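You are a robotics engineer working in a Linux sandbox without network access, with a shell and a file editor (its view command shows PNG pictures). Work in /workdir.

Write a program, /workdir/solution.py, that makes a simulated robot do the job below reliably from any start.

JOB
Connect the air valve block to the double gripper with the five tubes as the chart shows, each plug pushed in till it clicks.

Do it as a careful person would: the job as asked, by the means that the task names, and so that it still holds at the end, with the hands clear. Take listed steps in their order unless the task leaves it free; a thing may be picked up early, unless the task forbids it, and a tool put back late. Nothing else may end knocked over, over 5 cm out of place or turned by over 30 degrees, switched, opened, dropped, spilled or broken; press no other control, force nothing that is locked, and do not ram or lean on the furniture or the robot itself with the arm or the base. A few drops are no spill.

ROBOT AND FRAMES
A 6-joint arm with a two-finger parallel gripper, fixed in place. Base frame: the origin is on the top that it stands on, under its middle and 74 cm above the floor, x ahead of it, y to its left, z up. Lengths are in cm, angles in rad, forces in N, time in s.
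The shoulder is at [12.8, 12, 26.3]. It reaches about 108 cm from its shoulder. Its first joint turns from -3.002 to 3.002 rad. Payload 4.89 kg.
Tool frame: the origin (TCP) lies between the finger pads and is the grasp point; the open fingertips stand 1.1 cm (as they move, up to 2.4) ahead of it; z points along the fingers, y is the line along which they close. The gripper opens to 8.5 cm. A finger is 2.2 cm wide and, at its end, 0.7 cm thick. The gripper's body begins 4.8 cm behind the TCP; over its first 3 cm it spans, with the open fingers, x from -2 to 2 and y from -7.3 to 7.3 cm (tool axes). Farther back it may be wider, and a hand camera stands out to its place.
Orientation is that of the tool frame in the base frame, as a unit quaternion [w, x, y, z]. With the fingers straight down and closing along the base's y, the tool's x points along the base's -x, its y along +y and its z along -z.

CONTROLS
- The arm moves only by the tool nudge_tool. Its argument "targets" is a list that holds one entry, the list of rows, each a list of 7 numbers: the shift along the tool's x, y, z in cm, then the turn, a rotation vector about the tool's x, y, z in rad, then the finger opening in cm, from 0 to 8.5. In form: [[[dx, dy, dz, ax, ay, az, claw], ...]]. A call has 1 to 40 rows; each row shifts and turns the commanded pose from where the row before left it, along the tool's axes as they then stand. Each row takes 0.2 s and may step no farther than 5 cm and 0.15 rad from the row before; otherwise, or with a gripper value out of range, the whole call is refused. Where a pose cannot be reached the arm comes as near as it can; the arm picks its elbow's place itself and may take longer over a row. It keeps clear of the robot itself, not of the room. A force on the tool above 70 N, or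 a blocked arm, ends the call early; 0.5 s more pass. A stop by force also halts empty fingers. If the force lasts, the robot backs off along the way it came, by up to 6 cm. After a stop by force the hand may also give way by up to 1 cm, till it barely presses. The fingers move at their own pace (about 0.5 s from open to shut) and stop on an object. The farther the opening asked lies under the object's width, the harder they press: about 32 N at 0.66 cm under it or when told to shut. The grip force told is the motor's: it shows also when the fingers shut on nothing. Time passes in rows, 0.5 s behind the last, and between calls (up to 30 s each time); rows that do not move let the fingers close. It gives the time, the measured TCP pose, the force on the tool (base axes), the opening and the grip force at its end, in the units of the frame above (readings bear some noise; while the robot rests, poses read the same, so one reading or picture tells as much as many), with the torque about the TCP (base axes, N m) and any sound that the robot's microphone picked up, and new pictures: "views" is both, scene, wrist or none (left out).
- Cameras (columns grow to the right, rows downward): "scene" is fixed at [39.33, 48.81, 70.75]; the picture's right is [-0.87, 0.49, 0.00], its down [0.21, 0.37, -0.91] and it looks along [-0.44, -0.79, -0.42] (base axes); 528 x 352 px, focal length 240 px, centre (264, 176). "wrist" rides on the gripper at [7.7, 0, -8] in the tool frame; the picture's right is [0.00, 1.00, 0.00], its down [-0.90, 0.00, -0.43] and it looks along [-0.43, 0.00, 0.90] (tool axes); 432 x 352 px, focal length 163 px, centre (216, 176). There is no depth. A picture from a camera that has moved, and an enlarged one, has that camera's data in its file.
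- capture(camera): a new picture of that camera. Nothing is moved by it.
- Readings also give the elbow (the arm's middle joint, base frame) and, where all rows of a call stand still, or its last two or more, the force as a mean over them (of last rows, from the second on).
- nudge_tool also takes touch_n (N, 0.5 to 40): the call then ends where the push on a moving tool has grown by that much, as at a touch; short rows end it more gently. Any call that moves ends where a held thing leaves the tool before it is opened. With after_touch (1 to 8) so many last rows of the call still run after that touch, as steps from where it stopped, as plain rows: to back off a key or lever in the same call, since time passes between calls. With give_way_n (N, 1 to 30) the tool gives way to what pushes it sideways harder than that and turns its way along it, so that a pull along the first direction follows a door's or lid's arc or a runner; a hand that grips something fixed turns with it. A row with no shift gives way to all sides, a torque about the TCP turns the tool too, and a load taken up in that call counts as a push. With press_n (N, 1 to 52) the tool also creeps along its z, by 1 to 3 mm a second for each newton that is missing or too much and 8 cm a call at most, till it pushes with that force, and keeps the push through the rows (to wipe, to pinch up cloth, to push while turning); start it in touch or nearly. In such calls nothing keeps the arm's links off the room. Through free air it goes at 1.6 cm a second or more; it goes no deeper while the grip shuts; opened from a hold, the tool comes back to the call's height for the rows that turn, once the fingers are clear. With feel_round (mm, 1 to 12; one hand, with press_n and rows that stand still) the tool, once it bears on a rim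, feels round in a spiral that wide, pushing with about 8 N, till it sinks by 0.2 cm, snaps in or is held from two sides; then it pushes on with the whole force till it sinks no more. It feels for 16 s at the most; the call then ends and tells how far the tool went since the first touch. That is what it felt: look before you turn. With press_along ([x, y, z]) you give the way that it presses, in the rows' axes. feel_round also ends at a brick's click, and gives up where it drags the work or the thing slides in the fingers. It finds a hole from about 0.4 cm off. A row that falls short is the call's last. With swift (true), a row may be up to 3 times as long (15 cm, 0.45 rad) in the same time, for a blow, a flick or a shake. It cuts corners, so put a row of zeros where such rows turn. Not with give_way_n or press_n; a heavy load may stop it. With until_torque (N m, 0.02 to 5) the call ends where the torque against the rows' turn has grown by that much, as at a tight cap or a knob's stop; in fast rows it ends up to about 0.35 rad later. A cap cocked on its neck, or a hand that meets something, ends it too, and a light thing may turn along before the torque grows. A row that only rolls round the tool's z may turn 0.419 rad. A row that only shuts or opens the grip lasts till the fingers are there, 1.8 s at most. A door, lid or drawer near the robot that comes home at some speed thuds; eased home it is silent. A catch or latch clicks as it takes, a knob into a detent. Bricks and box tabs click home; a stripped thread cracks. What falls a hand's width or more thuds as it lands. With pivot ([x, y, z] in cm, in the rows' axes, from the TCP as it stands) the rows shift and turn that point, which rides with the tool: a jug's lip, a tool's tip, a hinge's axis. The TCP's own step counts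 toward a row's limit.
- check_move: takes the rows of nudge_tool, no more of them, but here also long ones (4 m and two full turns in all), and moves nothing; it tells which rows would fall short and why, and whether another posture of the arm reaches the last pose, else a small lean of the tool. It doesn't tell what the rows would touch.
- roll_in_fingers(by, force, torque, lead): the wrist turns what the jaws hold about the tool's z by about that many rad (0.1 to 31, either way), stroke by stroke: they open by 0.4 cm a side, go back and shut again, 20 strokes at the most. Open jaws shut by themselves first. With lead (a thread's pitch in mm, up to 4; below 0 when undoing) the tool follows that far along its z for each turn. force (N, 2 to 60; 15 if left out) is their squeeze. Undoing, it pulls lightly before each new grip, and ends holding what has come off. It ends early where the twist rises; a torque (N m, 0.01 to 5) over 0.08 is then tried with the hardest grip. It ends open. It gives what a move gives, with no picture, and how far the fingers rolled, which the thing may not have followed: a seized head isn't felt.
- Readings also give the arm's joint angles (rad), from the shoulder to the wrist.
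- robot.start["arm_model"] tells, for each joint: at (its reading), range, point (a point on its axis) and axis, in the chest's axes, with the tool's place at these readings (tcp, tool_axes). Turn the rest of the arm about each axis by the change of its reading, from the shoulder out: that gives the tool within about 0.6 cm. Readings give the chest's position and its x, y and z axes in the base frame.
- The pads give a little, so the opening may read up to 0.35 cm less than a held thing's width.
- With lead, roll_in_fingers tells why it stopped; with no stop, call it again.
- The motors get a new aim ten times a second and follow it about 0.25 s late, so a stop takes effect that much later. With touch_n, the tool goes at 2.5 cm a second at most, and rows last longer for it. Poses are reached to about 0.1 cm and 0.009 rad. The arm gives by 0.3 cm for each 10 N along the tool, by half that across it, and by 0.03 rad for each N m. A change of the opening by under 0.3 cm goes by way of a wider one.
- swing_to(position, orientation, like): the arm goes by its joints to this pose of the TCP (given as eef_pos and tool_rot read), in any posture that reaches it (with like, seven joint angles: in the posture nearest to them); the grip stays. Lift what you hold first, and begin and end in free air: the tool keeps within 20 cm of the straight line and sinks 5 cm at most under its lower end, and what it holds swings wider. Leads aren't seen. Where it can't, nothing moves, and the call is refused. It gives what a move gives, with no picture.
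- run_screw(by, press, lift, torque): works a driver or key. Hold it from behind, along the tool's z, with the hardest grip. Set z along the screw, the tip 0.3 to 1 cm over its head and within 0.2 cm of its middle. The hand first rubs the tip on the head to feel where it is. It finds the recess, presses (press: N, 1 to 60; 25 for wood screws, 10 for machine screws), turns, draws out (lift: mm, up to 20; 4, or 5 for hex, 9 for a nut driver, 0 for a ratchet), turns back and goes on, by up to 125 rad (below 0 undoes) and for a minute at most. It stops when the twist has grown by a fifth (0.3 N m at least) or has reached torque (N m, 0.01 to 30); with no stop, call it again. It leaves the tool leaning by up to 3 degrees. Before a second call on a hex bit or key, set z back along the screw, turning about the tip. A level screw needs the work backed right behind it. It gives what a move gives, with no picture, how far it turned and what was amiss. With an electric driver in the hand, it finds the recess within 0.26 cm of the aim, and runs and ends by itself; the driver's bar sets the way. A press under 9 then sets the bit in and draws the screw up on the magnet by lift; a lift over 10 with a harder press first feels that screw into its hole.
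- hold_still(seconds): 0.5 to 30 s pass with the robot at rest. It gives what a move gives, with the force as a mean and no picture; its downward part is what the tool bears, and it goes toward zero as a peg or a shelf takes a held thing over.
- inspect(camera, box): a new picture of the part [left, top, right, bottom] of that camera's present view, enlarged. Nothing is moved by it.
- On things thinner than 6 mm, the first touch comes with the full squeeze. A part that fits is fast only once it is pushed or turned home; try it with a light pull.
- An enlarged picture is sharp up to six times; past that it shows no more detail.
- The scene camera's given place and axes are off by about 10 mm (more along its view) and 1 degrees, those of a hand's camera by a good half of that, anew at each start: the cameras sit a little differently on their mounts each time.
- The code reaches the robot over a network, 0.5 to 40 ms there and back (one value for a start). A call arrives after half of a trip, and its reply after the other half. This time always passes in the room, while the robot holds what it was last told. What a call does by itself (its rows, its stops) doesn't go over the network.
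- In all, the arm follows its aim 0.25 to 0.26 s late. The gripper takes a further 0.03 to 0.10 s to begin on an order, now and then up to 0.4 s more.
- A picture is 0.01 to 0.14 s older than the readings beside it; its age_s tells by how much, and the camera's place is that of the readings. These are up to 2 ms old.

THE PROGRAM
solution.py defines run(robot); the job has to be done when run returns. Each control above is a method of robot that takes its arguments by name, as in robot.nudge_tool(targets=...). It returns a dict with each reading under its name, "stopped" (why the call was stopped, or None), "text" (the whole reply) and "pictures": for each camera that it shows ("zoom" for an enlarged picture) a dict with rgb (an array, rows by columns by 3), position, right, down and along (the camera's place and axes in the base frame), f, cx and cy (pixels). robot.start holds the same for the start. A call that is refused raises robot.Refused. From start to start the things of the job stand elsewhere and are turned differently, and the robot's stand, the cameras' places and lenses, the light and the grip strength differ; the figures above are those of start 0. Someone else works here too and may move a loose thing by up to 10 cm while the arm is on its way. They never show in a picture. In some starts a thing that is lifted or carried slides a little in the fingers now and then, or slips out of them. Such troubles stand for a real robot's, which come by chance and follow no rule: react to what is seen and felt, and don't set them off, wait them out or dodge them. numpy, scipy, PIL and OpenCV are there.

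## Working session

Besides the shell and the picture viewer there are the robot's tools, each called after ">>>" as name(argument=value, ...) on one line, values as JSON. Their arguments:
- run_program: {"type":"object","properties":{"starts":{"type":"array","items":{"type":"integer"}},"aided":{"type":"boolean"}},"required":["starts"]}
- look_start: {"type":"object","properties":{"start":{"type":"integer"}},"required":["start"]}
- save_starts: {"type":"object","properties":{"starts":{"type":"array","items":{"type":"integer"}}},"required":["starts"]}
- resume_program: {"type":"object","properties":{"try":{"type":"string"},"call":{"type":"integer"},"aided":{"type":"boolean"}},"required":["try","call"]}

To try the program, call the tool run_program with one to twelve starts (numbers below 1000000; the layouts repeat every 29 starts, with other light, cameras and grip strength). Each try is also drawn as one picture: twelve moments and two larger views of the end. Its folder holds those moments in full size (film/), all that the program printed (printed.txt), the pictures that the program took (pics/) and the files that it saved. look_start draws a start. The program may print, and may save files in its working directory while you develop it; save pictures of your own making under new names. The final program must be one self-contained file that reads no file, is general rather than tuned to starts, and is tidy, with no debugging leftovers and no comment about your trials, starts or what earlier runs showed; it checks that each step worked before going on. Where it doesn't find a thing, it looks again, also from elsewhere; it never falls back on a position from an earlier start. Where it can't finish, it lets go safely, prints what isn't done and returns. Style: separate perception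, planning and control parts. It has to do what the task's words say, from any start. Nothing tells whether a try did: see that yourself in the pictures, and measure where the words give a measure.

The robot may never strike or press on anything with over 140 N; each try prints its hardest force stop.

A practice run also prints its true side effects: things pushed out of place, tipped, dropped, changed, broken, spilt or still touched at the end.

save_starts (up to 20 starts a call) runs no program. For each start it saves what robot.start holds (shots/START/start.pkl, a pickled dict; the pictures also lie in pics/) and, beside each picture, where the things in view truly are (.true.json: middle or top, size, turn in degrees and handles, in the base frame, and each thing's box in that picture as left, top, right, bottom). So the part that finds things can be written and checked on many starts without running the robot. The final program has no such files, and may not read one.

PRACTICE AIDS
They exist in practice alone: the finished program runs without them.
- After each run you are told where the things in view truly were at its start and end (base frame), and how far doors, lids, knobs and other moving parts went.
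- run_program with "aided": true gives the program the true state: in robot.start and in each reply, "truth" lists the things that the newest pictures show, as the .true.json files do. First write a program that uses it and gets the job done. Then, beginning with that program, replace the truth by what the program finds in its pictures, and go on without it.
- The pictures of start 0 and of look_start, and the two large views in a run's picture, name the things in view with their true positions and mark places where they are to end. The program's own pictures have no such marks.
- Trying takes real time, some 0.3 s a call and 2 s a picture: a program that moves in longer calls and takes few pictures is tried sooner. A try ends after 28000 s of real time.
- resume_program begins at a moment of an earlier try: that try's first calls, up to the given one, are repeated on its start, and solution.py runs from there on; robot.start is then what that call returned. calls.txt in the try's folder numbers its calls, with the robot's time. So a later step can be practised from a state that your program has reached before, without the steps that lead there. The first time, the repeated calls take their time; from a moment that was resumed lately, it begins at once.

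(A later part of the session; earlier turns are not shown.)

>>> run_program(starts=[145,131,119,117,121,124,158,132,138,125,133,135])

```text
start 145: the program ran to its end; ended at 1062 s after 582 calls; force stops 0; side effects: none; picture: runs/028_start145/film.png
truly, at the start (base frame, cm): blue air tube middle [49.4, -44.3, 0.3]; blue tube plug middle [49.0, -75.1, 0.7], turned -1.0 degrees; blue tube plug middle [49.7, -13.6, 0.7], turned 179.0 degrees; red air tube middle [44.2, -39.7, 0.3]; red tube plug middle [45.3, -70.5, 0.7], turned 3.0 degrees; red tube plug middle [43.2, -9.0, 0.7], turned -178.0 degrees; green air tube middle [34.9, -49.5, 0.3]; green tube plug middle [28.5, -79.3, 0.7], turned -7.0 degrees; green tube plug middle [39.9, -19.5, 0.7], turned 174.0 degrees; yellow air tube middle [35.9, -37.9, 0.3]; yellow tube plug middle [31.2, -67.9, 0.7], turned 152.0 degrees; yellow tube plug middle [35.4, -7.6, 0.7], turned 0.0 degrees; black air tube middle [32.2, -46.4, 0.4]; black tube plug middle [34.0, -76.8, 0.7], turned -171.0 degrees; black tube plug middle [33.6, -15.8, 0.7], turned 1.0 degrees; air line chart middle [-5.0, -61.8, 13.3], turned 85.0 degrees
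truly, at the end (base frame, cm): blue air tube middle [42.2, -46.7, 1.9]; blue tube plug middle [30.3, -67.4, 4.8], turned 128.0 degrees; blue tube plug middle [30.3, -33.2, 4.8], turned 91.0 degrees; red air tube middle [42.2, -44.7, 1.8]; red tube plug middle [30.3, -37.4, 4.8], turned 85.0 degrees; green air tube middle [41.1, -41.6, 1.5]; green tube plug middle [30.3, -59.0, 4.8], turned 91.0 degrees; green tube plug middle [30.3, -20.6, 4.8], turned 81.0 degrees; yellow air tube middle [41.0, -37.9, 1.7]; yellow tube plug middle [30.3, -54.8, 4.8], turned -102.0 degrees; yellow tube plug middle [30.3, -29.0, 4.8], turned 87.0 degrees; black air tube middle [42.9, -38.3, 1.6]; black tube plug middle [30.3, -50.6, 4.8], turned -114.0 degrees; black tube plug middle [30.3, -24.8, 4.8], turned -88.0 degrees
END seated 10 steps 15 calls 582 pics 86 clock 1062.2 real 1102

start 131: the program ran to its end; ended at 869 s after 462 calls; force stops 0; side effects: none; picture: runs/028_start131/film.png
truly, at the start (base frame, cm): blue air tube middle [48.8, -46.1, 0.3]; blue tube plug middle [48.6, -76.9, 0.7], turned 0.0 degrees; blue tube plug middle [49.0, -15.4, 0.7], turned 179.0 degrees; red air tube middle [45.6, -37.6, 0.3]; red tube plug middle [46.0, -68.4, 0.7], turned 1.0 degrees; red tube plug middle [45.3, -6.9, 0.7], turned -180.0 degrees; green air tube middle [40.9, -51.5, 0.3]; green tube plug middle [39.7, -81.8, 0.7], turned 0.0 degrees; green tube plug middle [40.4, -21.5, 0.7], turned 168.0 degrees; yellow air tube middle [38.7, -43.0, 0.3]; yellow tube plug middle [38.3, -73.2, 0.7], turned 9.0 degrees; yellow tube plug middle [42.0, -12.9, 0.7], turned -179.0 degrees; black air tube middle [31.9, -50.4, 0.3]; black tube plug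 middle [31.2, -81.1, 0.7], turned 0.0 degrees; black tube plug middle [32.7, -19.6, 0.7], turned -1.0 degrees; air line chart middle [6.6, -67.3, 13.3], turned 90.0 degrees
truly, at the end (base frame, cm): blue air tube middle [43.1, -48.4, 1.9]; blue tube plug middle [30.2, -67.4, 4.8], turned -89.0 degrees; blue tube plug middle [30.2, -33.2, 4.8], turned 44.0 degrees; red air tube middle [41.0, -44.9, 2.0]; red tube plug middle [30.2, -63.2, 4.8], turned 88.0 degrees; red tube plug middle [30.2, -37.4, 4.8], turned 85.0 degrees; green air tube middle [42.3, -41.9, 1.7]; green tube plug middle [30.2, -59.0, 4.8], turned 92.0 degrees; green tube plug middle [30.2, -20.6, 4.8], turned 40.0 degrees; yellow air tube middle [42.9, -38.3, 1.9]; yellow tube plug middle [30.2, -54.8, 4.8], turned -92.0 degrees; yellow tube plug middle [30.2, -29.0, 4.8], turned 84.0 degrees; black air tube middle [36.3, -38.1, 1.7]; black tube plug middle [30.2, -50.6, 4.8], turned -71.0 degrees; black tube plug middle [30.2, -24.8, 4.8], turned 89.0 degrees
END seated 10 steps 12 calls 462 pics 74 clock 869.5 real 921

start 119: the program ran to its end; ended at 1730 s after 899 calls; force stops 0; side effects: none; picture: runs/028_start119/film.png
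truly, at the start (base frame, cm): blue air tube middle [43.2, -40.4, 0.3]; blue tube plug middle [42.5, -9.7, 0.7], turned -179.0 degrees; red air tube middle [40.4, -33.3, 0.3]; red tube plug middle [40.0, -2.5, 0.7], turned -180.0 degrees; green air tube middle [35.5, -43.9, 0.3]; green tube plug middle [37.1, -13.1, 0.7], turned -3.0 degrees; yellow air tube middle [29.5, -21.6, 0.3]; yellow tube plug middle [32.1, -52.2, 0.7], turned 5.0 degrees; yellow tube plug middle [26.7, 9.0, 0.7], turned -175.0 degrees; black air tube middle [25.4, -36.7, 0.3]
truly, at the end (base frame, cm): blue air tube middle [38.2, -43.2, 2.0]; blue tube plug middle [25.2, -62.4, 4.8], turned -95.0 degrees; blue tube plug middle [25.2, -28.2, 4.8], turned 107.0 degrees; red air tube middle [36.6, -40.7, 2.0]; red tube plug middle [25.2, -58.2, 4.8], turned -96.0 degrees; red tube plug middle [25.1, -32.4, 4.8], turned 89.0 degrees; green air tube middle [37.3, -36.6, 1.9]; green tube plug middle [25.2, -54.0, 4.8], turned 100.0 degrees; green tube plug middle [25.1, -15.6, 4.8], turned -89.0 degrees; yellow air tube middle [34.7, -29.8, 0.9]; yellow tube plug middle [25.2, -49.8, 4.8], turned -97.0 degrees; yellow tube plug middle [42.1, -5.4, 0.7], turned -58.0 degrees; black air tube middle [37.7, -29.4, 1.9]; black tube plug middle [25.1, -45.6, 4.8], turned 109.0 degrees; black tube plug middle [25.2, -19.8, 4.8], turned 90.0 degrees
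END seated 9 steps 30 calls 899 pics 144 clock 1730.3 real 1672

start 117: the program ran to its end; ended at 861 s after 467 calls; force stops 0; side effects: none; picture: runs/028_start117/film.png
truly, at the start (base frame, cm): blue air tube middle [42.0, -52.3, 0.4]; blue tube plug middle [42.4, -83.0, 0.7], turned 178.0 degrees; blue tube plug middle [36.9, -22.4, 0.7], turned 25.0 degrees; red air tube middle [40.8, -44.6, 0.3]; red tube plug middle [39.3, -75.1, 0.7], turned 174.0 degrees; red tube plug middle [43.8, -14.1, 0.7], turned 2.0 degrees; green air tube middle [33.4, -43.3, 0.3]; green tube plug middle [27.7, -72.8, 0.7], turned 0.0 degrees; green tube plug middle [39.3, -13.7, 0.7], turned 175.0 degrees; yellow air tube middle [32.4, -37.1, 0.3]; yellow tube plug middle [28.9, -67.3, 0.7], turned 162.0 degrees; yellow tube plug middle [34.8, -6.6, 0.7], turned -2.0 degrees; black air tube middle [35.0, -50.7, 0.4]; black tube plug middle [30.9, -80.6, 0.7], turned -6.0 degrees; black tube plug middle [35.1, -21.0, 0.7], turned -170.0 degrees; air line chart middle [-0.9, -73.9, 13.3], turned 93.0 degrees
truly, at the end (base frame, cm): blue air tube middle [38.3, -53.1, 2.0]; blue tube plug middle [25.3, -72.4, 4.8], turned -91.0 degrees; blue tube plug middle [25.3, -38.2, 4.8], turned -87.0 degrees; red air tube middle [37.9, -50.2, 1.9]; red tube plug middle [25.4, -68.2, 4.8], turned 90.0 degrees; red tube plug middle [25.3, -42.4, 4.8], turned 84.0 degrees; green air tube middle [37.4, -45.2, 1.6]; green tube plug middle [25.3, -64.0, 4.8], turned -95.0 degrees; green tube plug middle [25.3, -25.6, 4.8], turned 81.0 degrees; yellow air tube middle [37.7, -43.0, 2.0]; yellow tube plug middle [25.3, -59.8, 4.8], turned -92.0 degrees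; yellow tube plug middle [25.3, -34.0, 4.8], turned 89.0 degrees; black air tube middle [39.0, -45.3, 1.8]; black tube plug middle [25.3, -55.6, 4.8], turned 98.0 degrees; black tube plug middle [25.3, -29.8, 4.8], turned -76.0 degrees
END seated 10 steps 12 calls 467 pics 74 clock 860.6 real 934

start 121: the program ran to its end; ended at 900 s after 466 calls; force stops 0; side effects: none; picture: runs/028_start121/film.png
truly, at the start (base frame, cm): blue air tube middle [44.0, -50.7, 0.3]; blue tube plug middle [43.7, -81.4, 0.7], turned -1.0 degrees; blue tube plug middle [44.3, -19.9, 0.7], turned 179.0 degrees; red air tube middle [39.7, -40.3, 0.3]; red tube plug middle [40.2, -71.1, 0.7], turned 1.0 degrees; red tube plug middle [39.1, -9.6, 0.7], turned -179.0 degrees; green air tube middle [26.5, -38.1, 0.3]; green tube plug middle [25.9, -7.3, 0.7], turned 1.0 degrees; yellow air tube middle [35.7, -27.8, 0.3]; yellow tube plug middle [32.7, -58.4, 0.7], turned -5.0 degrees; yellow tube plug middle [38.4, 2.8, 0.7], turned 175.0 degrees; black air tube middle [30.2, -46.7, 0.3]; black tube plug middle [33.2, -77.3, 0.7], turned 7.0 degrees; air line chart middle [-6.9, -61.8, 13.3], turned 78.0 degrees
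truly, at the end (base frame, cm): blue air tube middle [38.9, -49.8, 1.9]; blue tube plug middle [25.3, -33.2, 4.8], turned -73.0 degrees; red air tube middle [38.0, -44.9, 2.0]; red tube plug middle [25.3, -37.4, 4.8], turned -80.0 degrees; green air tube middle [37.3, -39.5, 1.7]; green tube plug middle [25.4, -59.0, 4.8], turned -91.0 degrees; green tube plug middle [25.3, -20.6, 4.8], turned -80.0 degrees; yellow air tube middle [38.7, -37.7, 1.7]; yellow tube plug middle [25.3, -54.8, 4.8], turned -93.0 degrees; yellow tube plug middle [25.3, -29.0, 4.8], turned -82.0 degrees; black air tube middle [36.2, -41.8, 1.9]; black tube plug middle [25.3, -50.6, 4.8], turned 95.0 degrees; black tube plug middle [25.3, -24.8, 4.8], turned -77.0 degrees
END seated 10 steps 13 calls 466 pics 78 clock 900.0 real 954

start 124: the program ran to its end; ended at 806 s after 438 calls; force stops 0; side effects: none; picture: runs/028_start124/film.png
truly, at the start (base frame, cm): blue air tube middle [48.1, -51.0, 0.3]; blue tube plug middle [47.7, -81.8, 0.7], turned -1.0 degrees; blue tube plug middle [48.5, -20.3, 0.7], turned 179.0 degrees; red air tube middle [45.9, -31.4, 0.3]; red tube plug middle [45.1, -62.1, 0.7], turned -1.0 degrees; red tube plug middle [46.7, -0.7, 0.7], turned 178.0 degrees; green air tube middle [42.3, -44.1, 0.3]; green tube plug middle [41.9, -74.8, 0.7], turned 1.0 degrees; green tube plug middle [42.7, -13.3, 0.7], turned -1.0 degrees; yellow air tube middle [35.2, -35.0, 0.5]; yellow tube plug middle [32.8, -65.5, 0.7], turned 166.0 degrees; yellow tube plug middle [35.2, -4.3, 0.7], turned -3.0 degrees; black air tube middle [31.1, -52.5, 0.3]; black tube plug middle [30.0, -83.2, 0.7], turned -3.0 degrees; black tube plug middle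 [32.6, -21.9, 0.7], turned 171.0 degrees; air line chart middle [6.6, -65.4, 13.3], turned 100.0 degrees
truly, at the end (base frame, cm): blue air tube middle [43.9, -49.6, 1.9]; blue tube plug middle [30.3, -33.2, 4.8], turned 15.0 degrees; red air tube middle [41.8, -43.8, 2.0]; red tube plug middle [30.3, -37.4, 4.8], turned -69.0 degrees; green air tube middle [42.8, -40.5, 1.6]; green tube plug middle [30.3, -59.0, 4.8], turned 98.0 degrees; green tube plug middle [30.3, -20.6, 4.8], turned -74.0 degrees; yellow air tube middle [42.5, -40.0, 1.8]; yellow tube plug middle [30.3, -54.8, 4.8], turned -92.0 degrees; yellow tube plug middle [30.3, -29.0, 4.8], turned 78.0 degrees; black air tube middle [37.4, -41.1, 1.7]; black tube plug middle [30.3, -50.6, 4.8], turned -89.0 degrees; black tube plug middle [30.3, -24.8, 4.7], turned 102.0 degrees
END seated 10 steps 11 calls 438 pics 70 clock 806.5 real 861

start 158: the program ran to its end; ended at 1078 s after 532 calls; force stops 0; side effects: none; picture: runs/028_start158/film.png
truly, at the start (base frame, cm): blue air tube middle [57.2, -20.8, 0.4]; blue tube plug middle [33.7, -2.0, 0.7], turned -152.0 degrees; red air tube middle [47.4, -9.8, 0.3]; red tube plug middle [65.8, -34.4, 0.7], turned -144.0 degrees; red tube plug middle [29.2, 15.0, 0.7], turned 34.0 degrees; green air tube middle [56.6, -12.2, 0.3]; green tube plug middle [78.6, -33.7, 0.7], turned 46.0 degrees; green tube plug middle [36.3, 10.7, 0.7], turned -148.0 degrees; yellow air tube middle [35.8, -5.6, 0.3]; yellow tube plug middle [58.1, -26.7, 0.7], turned 46.0 degrees; yellow tube plug middle [13.5, 15.6, 0.7], turned -134.0 degrees; black air tube middle [48.7, -3.8, 0.4]; black tube plug middle [65.6, -28.8, 0.7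], turned 40.0 degrees; black tube plug middle [30.8, 20.4, 0.7], turned -132.0 degrees
truly, at the end (base frame, cm): blue air tube middle [56.7, -11.9, 1.7]; blue tube plug middle [37.8, -9.1, 4.8], turned -40.0 degrees; red air tube middle [54.1, -9.6, 2.2]; red tube plug middle [40.8, -12.1, 4.8], turned 70.0 degrees; green air tube middle [52.3, -8.3, 1.9]; green tube plug middle [28.9, -0.2, 4.8], turned 128.0 degrees; yellow air tube middle [54.6, -5.7, 1.7]; yellow tube plug middle [53.1, -24.4, 4.8], turned 145.0 degrees; yellow tube plug middle [34.8, -6.2, 4.8], turned 121.0 degrees; black air tube middle [50.7, -3.9, 1.9]; black tube plug middle [50.1, -21.4, 4.8], turned 137.0 degrees; black tube plug middle [31.9, -3.2, 4.8], turned -42.0 degrees
END seated 10 steps 17 calls 532 pics 94 clock 1077.9 real 1200

start 132: the program ran to its end; ended at 829 s after 425 calls; force stops 0; side effects: none; picture: runs/028_start132/film.png
truly, at the start (base frame, cm): blue air tube middle [32.1, -57.3, 0.4]; blue tube plug middle [35.7, -87.8, 0.7], turned -175.0 degrees; red air tube middle [45.1, -40.8, 0.3]; red tube plug middle [44.0, -71.5, 0.7], turned -1.0 degrees; red tube plug middle [46.2, -10.0, 0.7], turned 177.0 degrees; green air tube middle [40.2, -48.9, 0.3]; green tube plug middle [38.8, -79.6, 0.7], turned 175.0 degrees; green tube plug middle [41.6, -18.2, 0.7], turned -3.0 degrees; yellow air tube middle [38.0, -33.6, 0.3]; yellow tube plug middle [37.2, -64.4, 0.7], turned 178.0 degrees; yellow tube plug middle [38.9, -2.9, 0.7], turned -2.0 degrees; black air tube middle [35.4, -42.9, 0.3]; black tube plug middle [38.2, -73.3, 0.7], turned 13.0 degrees; black tube plug middle [33.6, -12.3, 0.7], turned -177.0 degrees
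truly, at the end (base frame, cm): blue air tube middle [41.5, -53.4, 2.1]; blue tube plug middle [30.4, -33.2, 4.8], turned 91.0 degrees; red air tube middle [43.3, -45.6, 2.1]; red tube plug middle [30.3, -37.4, 4.8], turned 79.0 degrees; green air tube middle [42.9, -40.5, 1.6]; green tube plug middle [30.3, -59.0, 4.8], turned -92.0 degrees; green tube plug middle [30.3, -20.6, 4.8], turned -85.0 degrees; yellow air tube middle [43.5, -38.0, 1.8]; yellow tube plug middle [30.3, -54.8, 4.8], turned -93.0 degrees; yellow tube plug middle [30.3, -29.0, 4.8], turned 91.0 degrees; black air tube middle [36.2, -37.4, 1.6]; black tube plug middle [30.3, -50.6, 4.8], turned -97.0 degrees; black tube plug middle [30.3, -24.8, 4.8], turned 89.0 degrees
END seated 10 steps 12 calls 425 pics 75 clock 829.4 real 890

start 138: the program ran to its end; ended at 965 s after 500 calls; force stops 0; side effects: none; picture: runs/028_start138/film.png
truly, at the start (base frame, cm): blue air tube middle [43.0, -41.6, 0.3]; blue tube plug middle [43.7, -72.4, 0.7], turned 1.0 degrees; blue tube plug middle [42.3, -10.9, 0.7], turned -179.0 degrees; red air tube middle [29.0, -29.4, 0.4]; red tube plug middle [31.8, -58.5, 0.7], turned 167.0 degrees; red tube plug middle [29.7, 0.5, 0.7], turned 1.0 degrees; green air tube middle [37.2, -48.8, 0.3]; green tube plug middle [37.4, -79.5, 0.7], turned 2.0 degrees; green tube plug middle [37.1, -18.0, 0.7], turned 0.0 degrees; yellow air tube middle [32.3, -39.9, 0.3]; yellow tube plug middle [34.0, -70.6, 0.7], turned 3.0 degrees; black air tube middle [27.4, -50.0, 0.3]; black tube plug middle [27.3, -80.7, 0.7], turned -2.0 degrees; air line chart middle [-1.6, -62.8, 13.3], turned 88.0 degrees
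truly, at the end (base frame, cm): blue air tube middle [37.8, -47.4, 1.9]; blue tube plug middle [25.3, -33.2, 4.8], turned 82.0 degrees; red air tube middle [36.6, -44.5, 2.0]; red tube plug middle [25.3, -37.4, 4.8], turned -90.0 degrees; green air tube middle [37.2, -42.1, 1.7]; green tube plug middle [25.3, -59.0, 4.8], turned 92.0 degrees; green tube plug middle [25.3, -20.6, 4.8], turned 84.0 degrees; yellow air tube middle [37.1, -38.9, 1.8]; yellow tube plug middle [25.3, -54.8, 4.8], turned 98.0 degrees; yellow tube plug middle [25.3, -29.0, 4.8], turned 89.0 degrees; black air tube middle [36.5, -42.2, 1.9]; black tube plug middle [25.3, -50.6, 4.8], turned 90.0 degrees; black tube plug middle [25.3, -24.8, 4.8], turned -89.0 degrees
END seated 10 steps 14 calls 500 pics 81 clock 964.7 real 1090

start 125: the program ran to its end; ended at 1133 s after 616 calls; force stops 0; side effects: none; picture: runs/028_start125/film.png
truly, at the start (base frame, cm): blue air tube middle [47.9, -50.1, 0.4]; blue tube plug middle [47.5, -80.8, 0.7], turned -2.0 degrees; blue tube plug middle [44.2, -19.8, 0.7], turned -167.0 degrees; red air tube middle [45.5, -45.3, 0.3]; red tube plug middle [45.9, -75.8, 0.7], turned 178.0 degrees; red tube plug middle [47.3, -14.8, 0.7], turned -1.0 degrees; green air tube middle [44.1, -38.0, 0.3]; green tube plug middle [42.4, -68.7, 0.7], turned 177.0 degrees; green tube plug middle [45.9, -7.3, 0.7], turned -6.0 degrees; yellow air tube middle [31.3, -39.1, 0.3]; yellow tube plug middle [31.7, -69.8, 0.7], turned 1.0 degrees; yellow tube plug middle [30.7, -8.4, 0.7], turned -179.0 degrees; black air tube middle [36.6, -48.3, 0.3]; black tube plug middle [38.0, -79.0, 0.7], turned 4.0 degrees; black tube plug middle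 [35.3, -17.5, 0.7], turned 3.0 degrees
truly, at the end (base frame, cm): blue air tube middle [42.3, -46.3, 2.1]; blue tube plug middle [30.3, -67.4, 4.8], turned -92.0 degrees; blue tube plug middle [30.3, -33.2, 4.8], turned 90.0 degrees; red air tube middle [44.7, -49.2, 2.0]; red tube plug middle [30.3, -63.2, 4.8], turned 97.0 degrees; red tube plug middle [30.3, -37.4, 4.8], turned 83.0 degrees; green air tube middle [42.8, -40.2, 1.5]; green tube plug middle [30.3, -59.0, 4.8], turned -107.0 degrees; green tube plug middle [30.3, -20.6, 4.8], turned -82.0 degrees; yellow air tube middle [43.4, -39.9, 2.0]; yellow tube plug middle [30.3, -54.8, 4.8], turned -104.0 degrees; yellow tube plug middle [30.3, -29.0, 4.8], turned 92.0 degrees; black air tube middle [37.1, -40.8, 1.8]; black tube plug middle [30.3, -50.6, 4.8], turned -86.0 degrees; black tube plug middle [30.3, -24.8, 4.8], turned 90.0 degrees
END seated 10 steps 16 calls 616 pics 90 clock 1132.5 real 1161

start 133: the program ran to its end; ended at 1221 s after 636 calls; force stops 0; side effects: none; picture: runs/028_start133/film.png
truly, at the start (base frame, cm): blue air tube middle [48.7, -35.3, 0.3]; blue tube plug middle [48.5, -66.0, 0.7], turned 0.0 degrees; blue tube plug middle [48.9, -4.5, 0.7], turned 179.0 degrees; red air tube middle [44.9, -39.1, 0.3]; red tube plug middle [45.4, -69.8, 0.7], turned 0.0 degrees; red tube plug middle [44.4, -8.3, 0.7], turned 1.0 degrees; green air tube middle [34.1, -53.4, 0.3]; green tube plug middle [31.3, -83.9, 0.7], turned -3.0 degrees; green tube plug middle [33.6, -22.8, 0.7], turned -176.0 degrees; yellow air tube middle [37.0, -34.7, 0.5]; yellow tube plug middle [30.3, -63.1, 0.7], turned 5.0 degrees; yellow tube plug middle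 [39.7, -7.4, 0.7], turned -150.0 degrees; black air tube middle [39.2, -47.5, 0.3]; black tube plug middle [42.5, -78.0, 0.7], turned 6.0 degrees; black tube plug middle [35.5, -17.0, 0.7], turned -175.0 degrees
truly, at the end (base frame, cm): blue air tube middle [43.4, -47.9, 2.0]; blue tube plug middle [30.3, -33.2, 4.8], turned 83.0 degrees; red air tube middle [43.4, -46.1, 2.1]; red tube plug middle [30.3, -37.4, 4.8], turned 65.0 degrees; green air tube middle [42.7, -40.2, 1.8]; green tube plug middle [30.3, -59.0, 4.8], turned -91.0 degrees; green tube plug middle [30.3, -20.6, 4.8], turned -90.0 degrees; yellow air tube middle [43.2, -44.3, 2.0]; yellow tube plug middle [30.4, -54.8, 4.8], turned 90.0 degrees; yellow tube plug middle [30.3, -29.0, 4.8], turned 89.0 degrees; black air tube middle [42.6, -40.8, 2.2]; black tube plug middle [30.3, -50.6, 4.8], turned -81.0 degrees; black tube plug middle [30.3, -24.8, 4.8], turned 90.0 degrees
END seated 10 steps 18 calls 636 pics 98 clock 1220.9 real 1187

start 135: the program ran to its end; ended at 995 s after 558 calls; force stops 0; side effects: none; picture: runs/028_start135/film.png
truly, at the start (base frame, cm): blue air tube middle [46.1, -43.1, 0.4]; blue tube plug middle [46.0, -73.6, 0.7], turned 179.0 degrees; blue tube plug middle [45.7, -13.1, 0.7], turned -17.0 degrees; red air tube middle [46.8, -32.8, 0.3]; red tube plug middle [44.4, -63.2, 0.7], turned 4.0 degrees; red tube plug middle [49.3, -2.4, 0.7], turned 175.0 degrees; green air tube middle [40.2, -43.8, 0.3]; green tube plug middle [39.4, -74.4, 0.7], turned 2.0 degrees; green tube plug middle [40.6, -13.1, 0.7], turned 178.0 degrees; yellow air tube middle [36.2, -30.3, 0.3]; yellow tube plug middle [30.4, -60.3, 0.7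], turned -17.0 degrees; yellow tube plug middle [36.9, 0.3, 0.7], turned -177.0 degrees; black air tube middle [35.3, -45.5, 0.3]; black tube plug middle [35.0, -76.3, 0.7], turned 1.0 degrees; black tube plug middle [35.7, -14.8, 0.7], turned -1.0 degrees
truly, at the end (base frame, cm): blue air tube middle [42.4, -41.9, 1.8]; blue tube plug middle [30.3, -28.2, 4.8], turned 88.0 degrees; red air tube middle [42.9, -40.4, 1.8]; red tube plug middle [30.3, -32.4, 4.8], turned 82.0 degrees; green air tube middle [42.6, -36.3, 1.6]; green tube plug middle [30.3, -54.0, 4.8], turned 91.0 degrees; green tube plug middle [30.3, -15.6, 4.8], turned -88.0 degrees; yellow air tube middle [43.3, -36.0, 1.8]; yellow tube plug middle [30.3, -49.8, 4.8], turned -95.0 degrees; yellow tube plug middle [30.3, -24.0, 4.8], turned 87.0 degrees; black air tube middle [42.8, -35.5, 1.9]; black tube plug middle [30.3, -45.6, 4.8], turned -92.0 degrees; black tube plug middle [30.3, -19.8, 4.8], turned -89.0 degrees
END seated 10 steps 14 calls 558 pics 82 clock 994.6 real 1161
```

```bash
cd /workdir && python3 dev/brief.py 028_start119; cat dev/steps.py
```

```text
##### 028_start119
1 [32] black0 @[ 2.18 -27.98] -1.57 move to[13, -28]
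2 [55] yellow0 @[ 7.83 -12.99] -1.40 connect G(-1 0.25 0.0 0.55 2.0) SLID None None 
3 [94] red0 @[ 16.36 -24.56] -1.57 connect SLID None None 
4 [133] green1 @[12.59 25.41] 1.57 connect G(1 0.62 -0.2 0.33 2.6) SLID None None 
5 [166] black0 @[ 13.28 -27.59] -1.40 connect SLID None None 
6 [202] blue0 @[ 19.33 -31.75] -1.57 connect SLID None None 
7 [243] blue1 @[18.24 28.23] 1.57 connect SLID None None 
8 [276] green0 @[ 9.71 -30.86] -1.57 connect SLID None None 
9 [315] red1 @[15.81 34.23] 1.57 connect
10 [356] black1 @[-1.89 36.46] 1.92 connect G(1 0.62 -0.1 0.42 2.6) SLID None None 
11 [395] yellow1 @[ 2.87 43.9 ] 1.57 move G(1 -0.50 -0.2 0.33 2.6) { [404] row 6: touch} to[10, 40] { [410] row 16: touch}
12 [418] yellow1 @[10.06 39.29] 1.40 move to[14, 33] { [436] row 4: the held thing left the tool}
13 [442] yellow1 @[12.04 35.42] 0.87 move to[14, 32]
14 [467] yellow1 @[12.84 33.09] 0.70 move to[16, 32]
15 [493] yellow1 @[17.6 31.61] 0.52 move to[16, 36]
16 [518] yellow1 @[16.51 37.01] 1.05 move to[16, 32]
17 [542] yellow1 @[17.75 31.7 ] 0.52 move to[16, 36]
18 [570] yellow1 @[16.21 36.91] 1.05 move to[16, 32]
19 [595] yellow1 @[17.2 31.9] 0.52 move to[16, 36]
20 [621] yellow1 @[16.46 36.86] 1.05 move to[16, 32] THUD
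21 [647] yellow1 @[12.19 38.1 ] 1.05 move to[14, 33]
22 [671] yellow1 @[14.67 33.59] 0.70 move to[16, 34]
23 [698] yellow1 @[16.36 35.08] 0.70 move to[16, 38]
24 [724] yellow1 @[16.36 38.4 ] 1.05 move to[16, 32]
25 [749] yellow1 @[17.45 31.4 ] 0.52 move to[16, 36]
26 [775] yellow1 @[16.06 36.56] 1.05 move to[16, 32]
27 [805] yellow1 @[17.4 31.7] 0.52 move to[16, 36]
28 [830] yellow1 @[16.16 36.81] 1.05 move to[16, 32]
29 [856] yellow1 @[16.85 32.3 ] 0.52 move to[16, 36]
30 [880] yellow1 @[16.16 36.86] 1.05 move to[16, 32] THUD !the yellow tube is not connected to port 3 of the 
from common import *
run=sys.argv[1];ns=[int(a) for a in sys.argv[2:]] or range(1,len(glob.glob(f'/workdir/runs/{run}/**/s[0-9]*.pkl',recursive=True))+1)
ims=[]
for n in ns:
    D=pickle.load(open(glob.glob(f'/workdir/runs/{run}/**/s%02d.pkl'%n,recursive=True)[0],'rb'));E=D['ends']
    B=[Block(*E[i]['block']) for i in (0,1)];B.sort(key=lambda b:b.origin@B[0].along if 0 else b.origin@heading(E[0]['block'][1]+np.pi/2));work=frame_between(*B);im=ortho([View(p,D['mount']) for p in D['pics']],work,7 if len(ns)>4 else 13)
    cv2.putText(im,str(n),(5,20),0,.7,(255,0,255),2);ims.append(im)
tile(ims,2 if len(ns)>4 else 1)
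```

View /workdir/runs/028_start119/film.png

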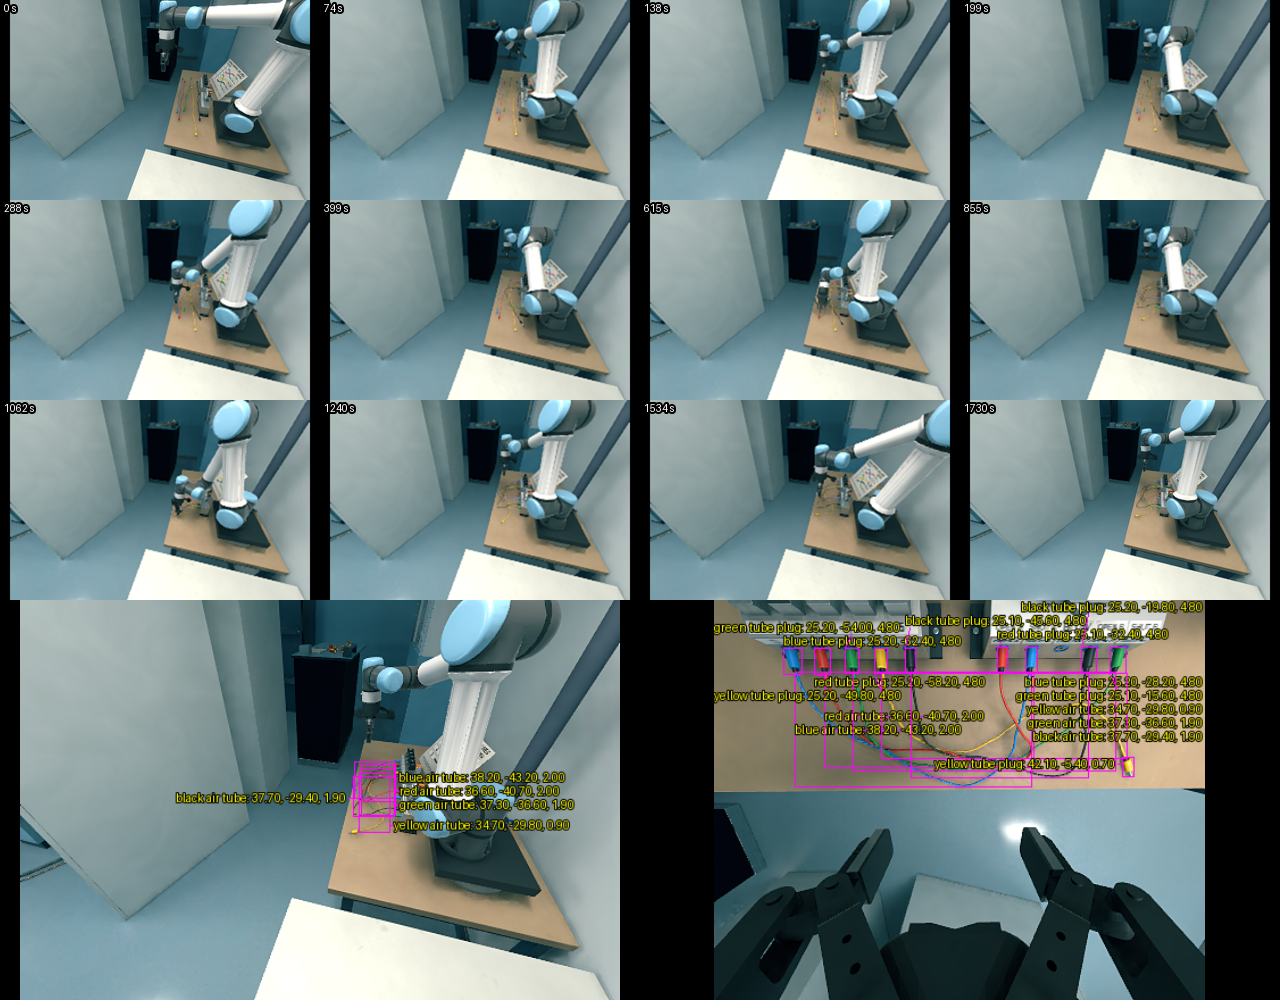

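```bash
cd /workdir/dev && python3 steps.py 028_start119 10 11 12 13 14 15 16 17; grep -A12 "== step 11 \|== step 12 \|== step 16 " ../runs/028_start119/trace.txt | cut -c1-220
```

```text
== step 11 [395 749s] yellow1 @[ 2.87 43.9 ] 1.57 move | unseen []
   grasp yellow1 @[ 2.87 43.82] 1.68 G(1 -0.50 -0.2 0.33 2.6) [ 3.2  45.03  2.94 -1.46 -0.5  -0.2 ]
     [404] stopped in row 6: the force on the tool changed by as much as was asked; the commanded pos
[406 776s] close_on  -> None w 1.35 F [ 0.01 -0.11  0.58]
[406 776s] laying_pose  -> [10.   40.16  2.99 -1.57 -0.5   0.  ] 
     [410] stopped in row 16: the force on the tool changed by as much as was asked; the commanded po
== step 12 [418 804s] yellow1 @[10.06 39.29] 1.40 move | unseen []
   grasp yellow1 @[10.   39.31] 1.37 G(-1 -0.50 0.0 0.55 2.6) [10.23 40.45  2.77  1.37  0.5   0.  ]
[430 828s] close_on  -> None w 1.37 F [-0.06  0.    0.04]
[430 828s] laying_pose  -> [13.5  32.66  2.77  1.57  0.5   0.  ] 
     [436] stopped in row 4: the held thing left the tool; the commanded pose is now the measured one
== step 13 [442 855s] yellow1 @[12.04 35.42] 0.87 move | unseen []
   grasp yellow1 @[12.   35.39] 0.83 G(-1 -0.25 0.0 0.55 2.6) [12.4  35.83  2.74  0.83  0.25  0.  ]
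[453 876s] close_on  -> None w 1.34 F [ 0.09 -0.12  0.12]
[453 876s] laying_pose  -> [13.5  32.1   2.74  1.57  0.25  0.  ] 
== step 14 [467 904s] yellow1 @[12.84 33.09] 0.70 move | unseen []
   grasp yellow1 @[12.8 33.1] 0.65 G(-1 0.00 0.0 0.55 2.6) [12.8  33.1   2.54  0.65  0.    0.  ]
[479 925s] close_on  -> None w 1.35 F [0.02 0.17 0.32]
[479 925s] laying_pose  -> [16.5  31.5   2.54  1.57 -0.    0.  ] 
--
== step 16 [518 998s] yellow1 @[16.51 37.01] 1.05 move | unseen []
   grasp yellow1 @[16.48 36.91] 0.98 G(-1 0.00 0.0 0.55 2.6) [16.48 36.91  2.54  0.98  0.    0.  ]
[528 1019s] close_on  -> None w 1.33 F [-0.1  -0.2   0.09]
[528 1019s] laying_pose  -> [16.5  31.5   2.54  1.57 -0.    0.  ] 
== step 17 [542 1047s] yellow1 @[17.75 31.7 ] 0.52 move | unseen []
   grasp yellow1 @[17.74 31.64] 0.46 G(-1 0.00 0.0 0.55 2.6) [17.74 31.64  2.54  0.46  0.    0.  ]
[554 1068s] close_on  -> None w 1.32 F [ 0.13 -0.06  0.08]
[554 1068s] laying_pose  -> [16.   36.    2.54  1.57 -0.    0.  ] 
== step 18 [570 1098s] yellow1 @[16.21 36.91] 1.05 move | unseen []
   grasp yellow1 @[16.17 36.83] 0.99 G(-1 0.00 0.0 0.55 2.6) [16.17 36.83  2.54  0.99  0.    0.  ]
[581 1119s] close_on  -> None w 1.32 F [-0.11 -0.14  0.27]
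[581 1119s] laying_pose  -> [16.5  31.5   2.54  1.57 -0.    0.  ] 
== step 19 [595 1146s] yellow1 @[17.2 31.9] 0.52 move | unseen []
```

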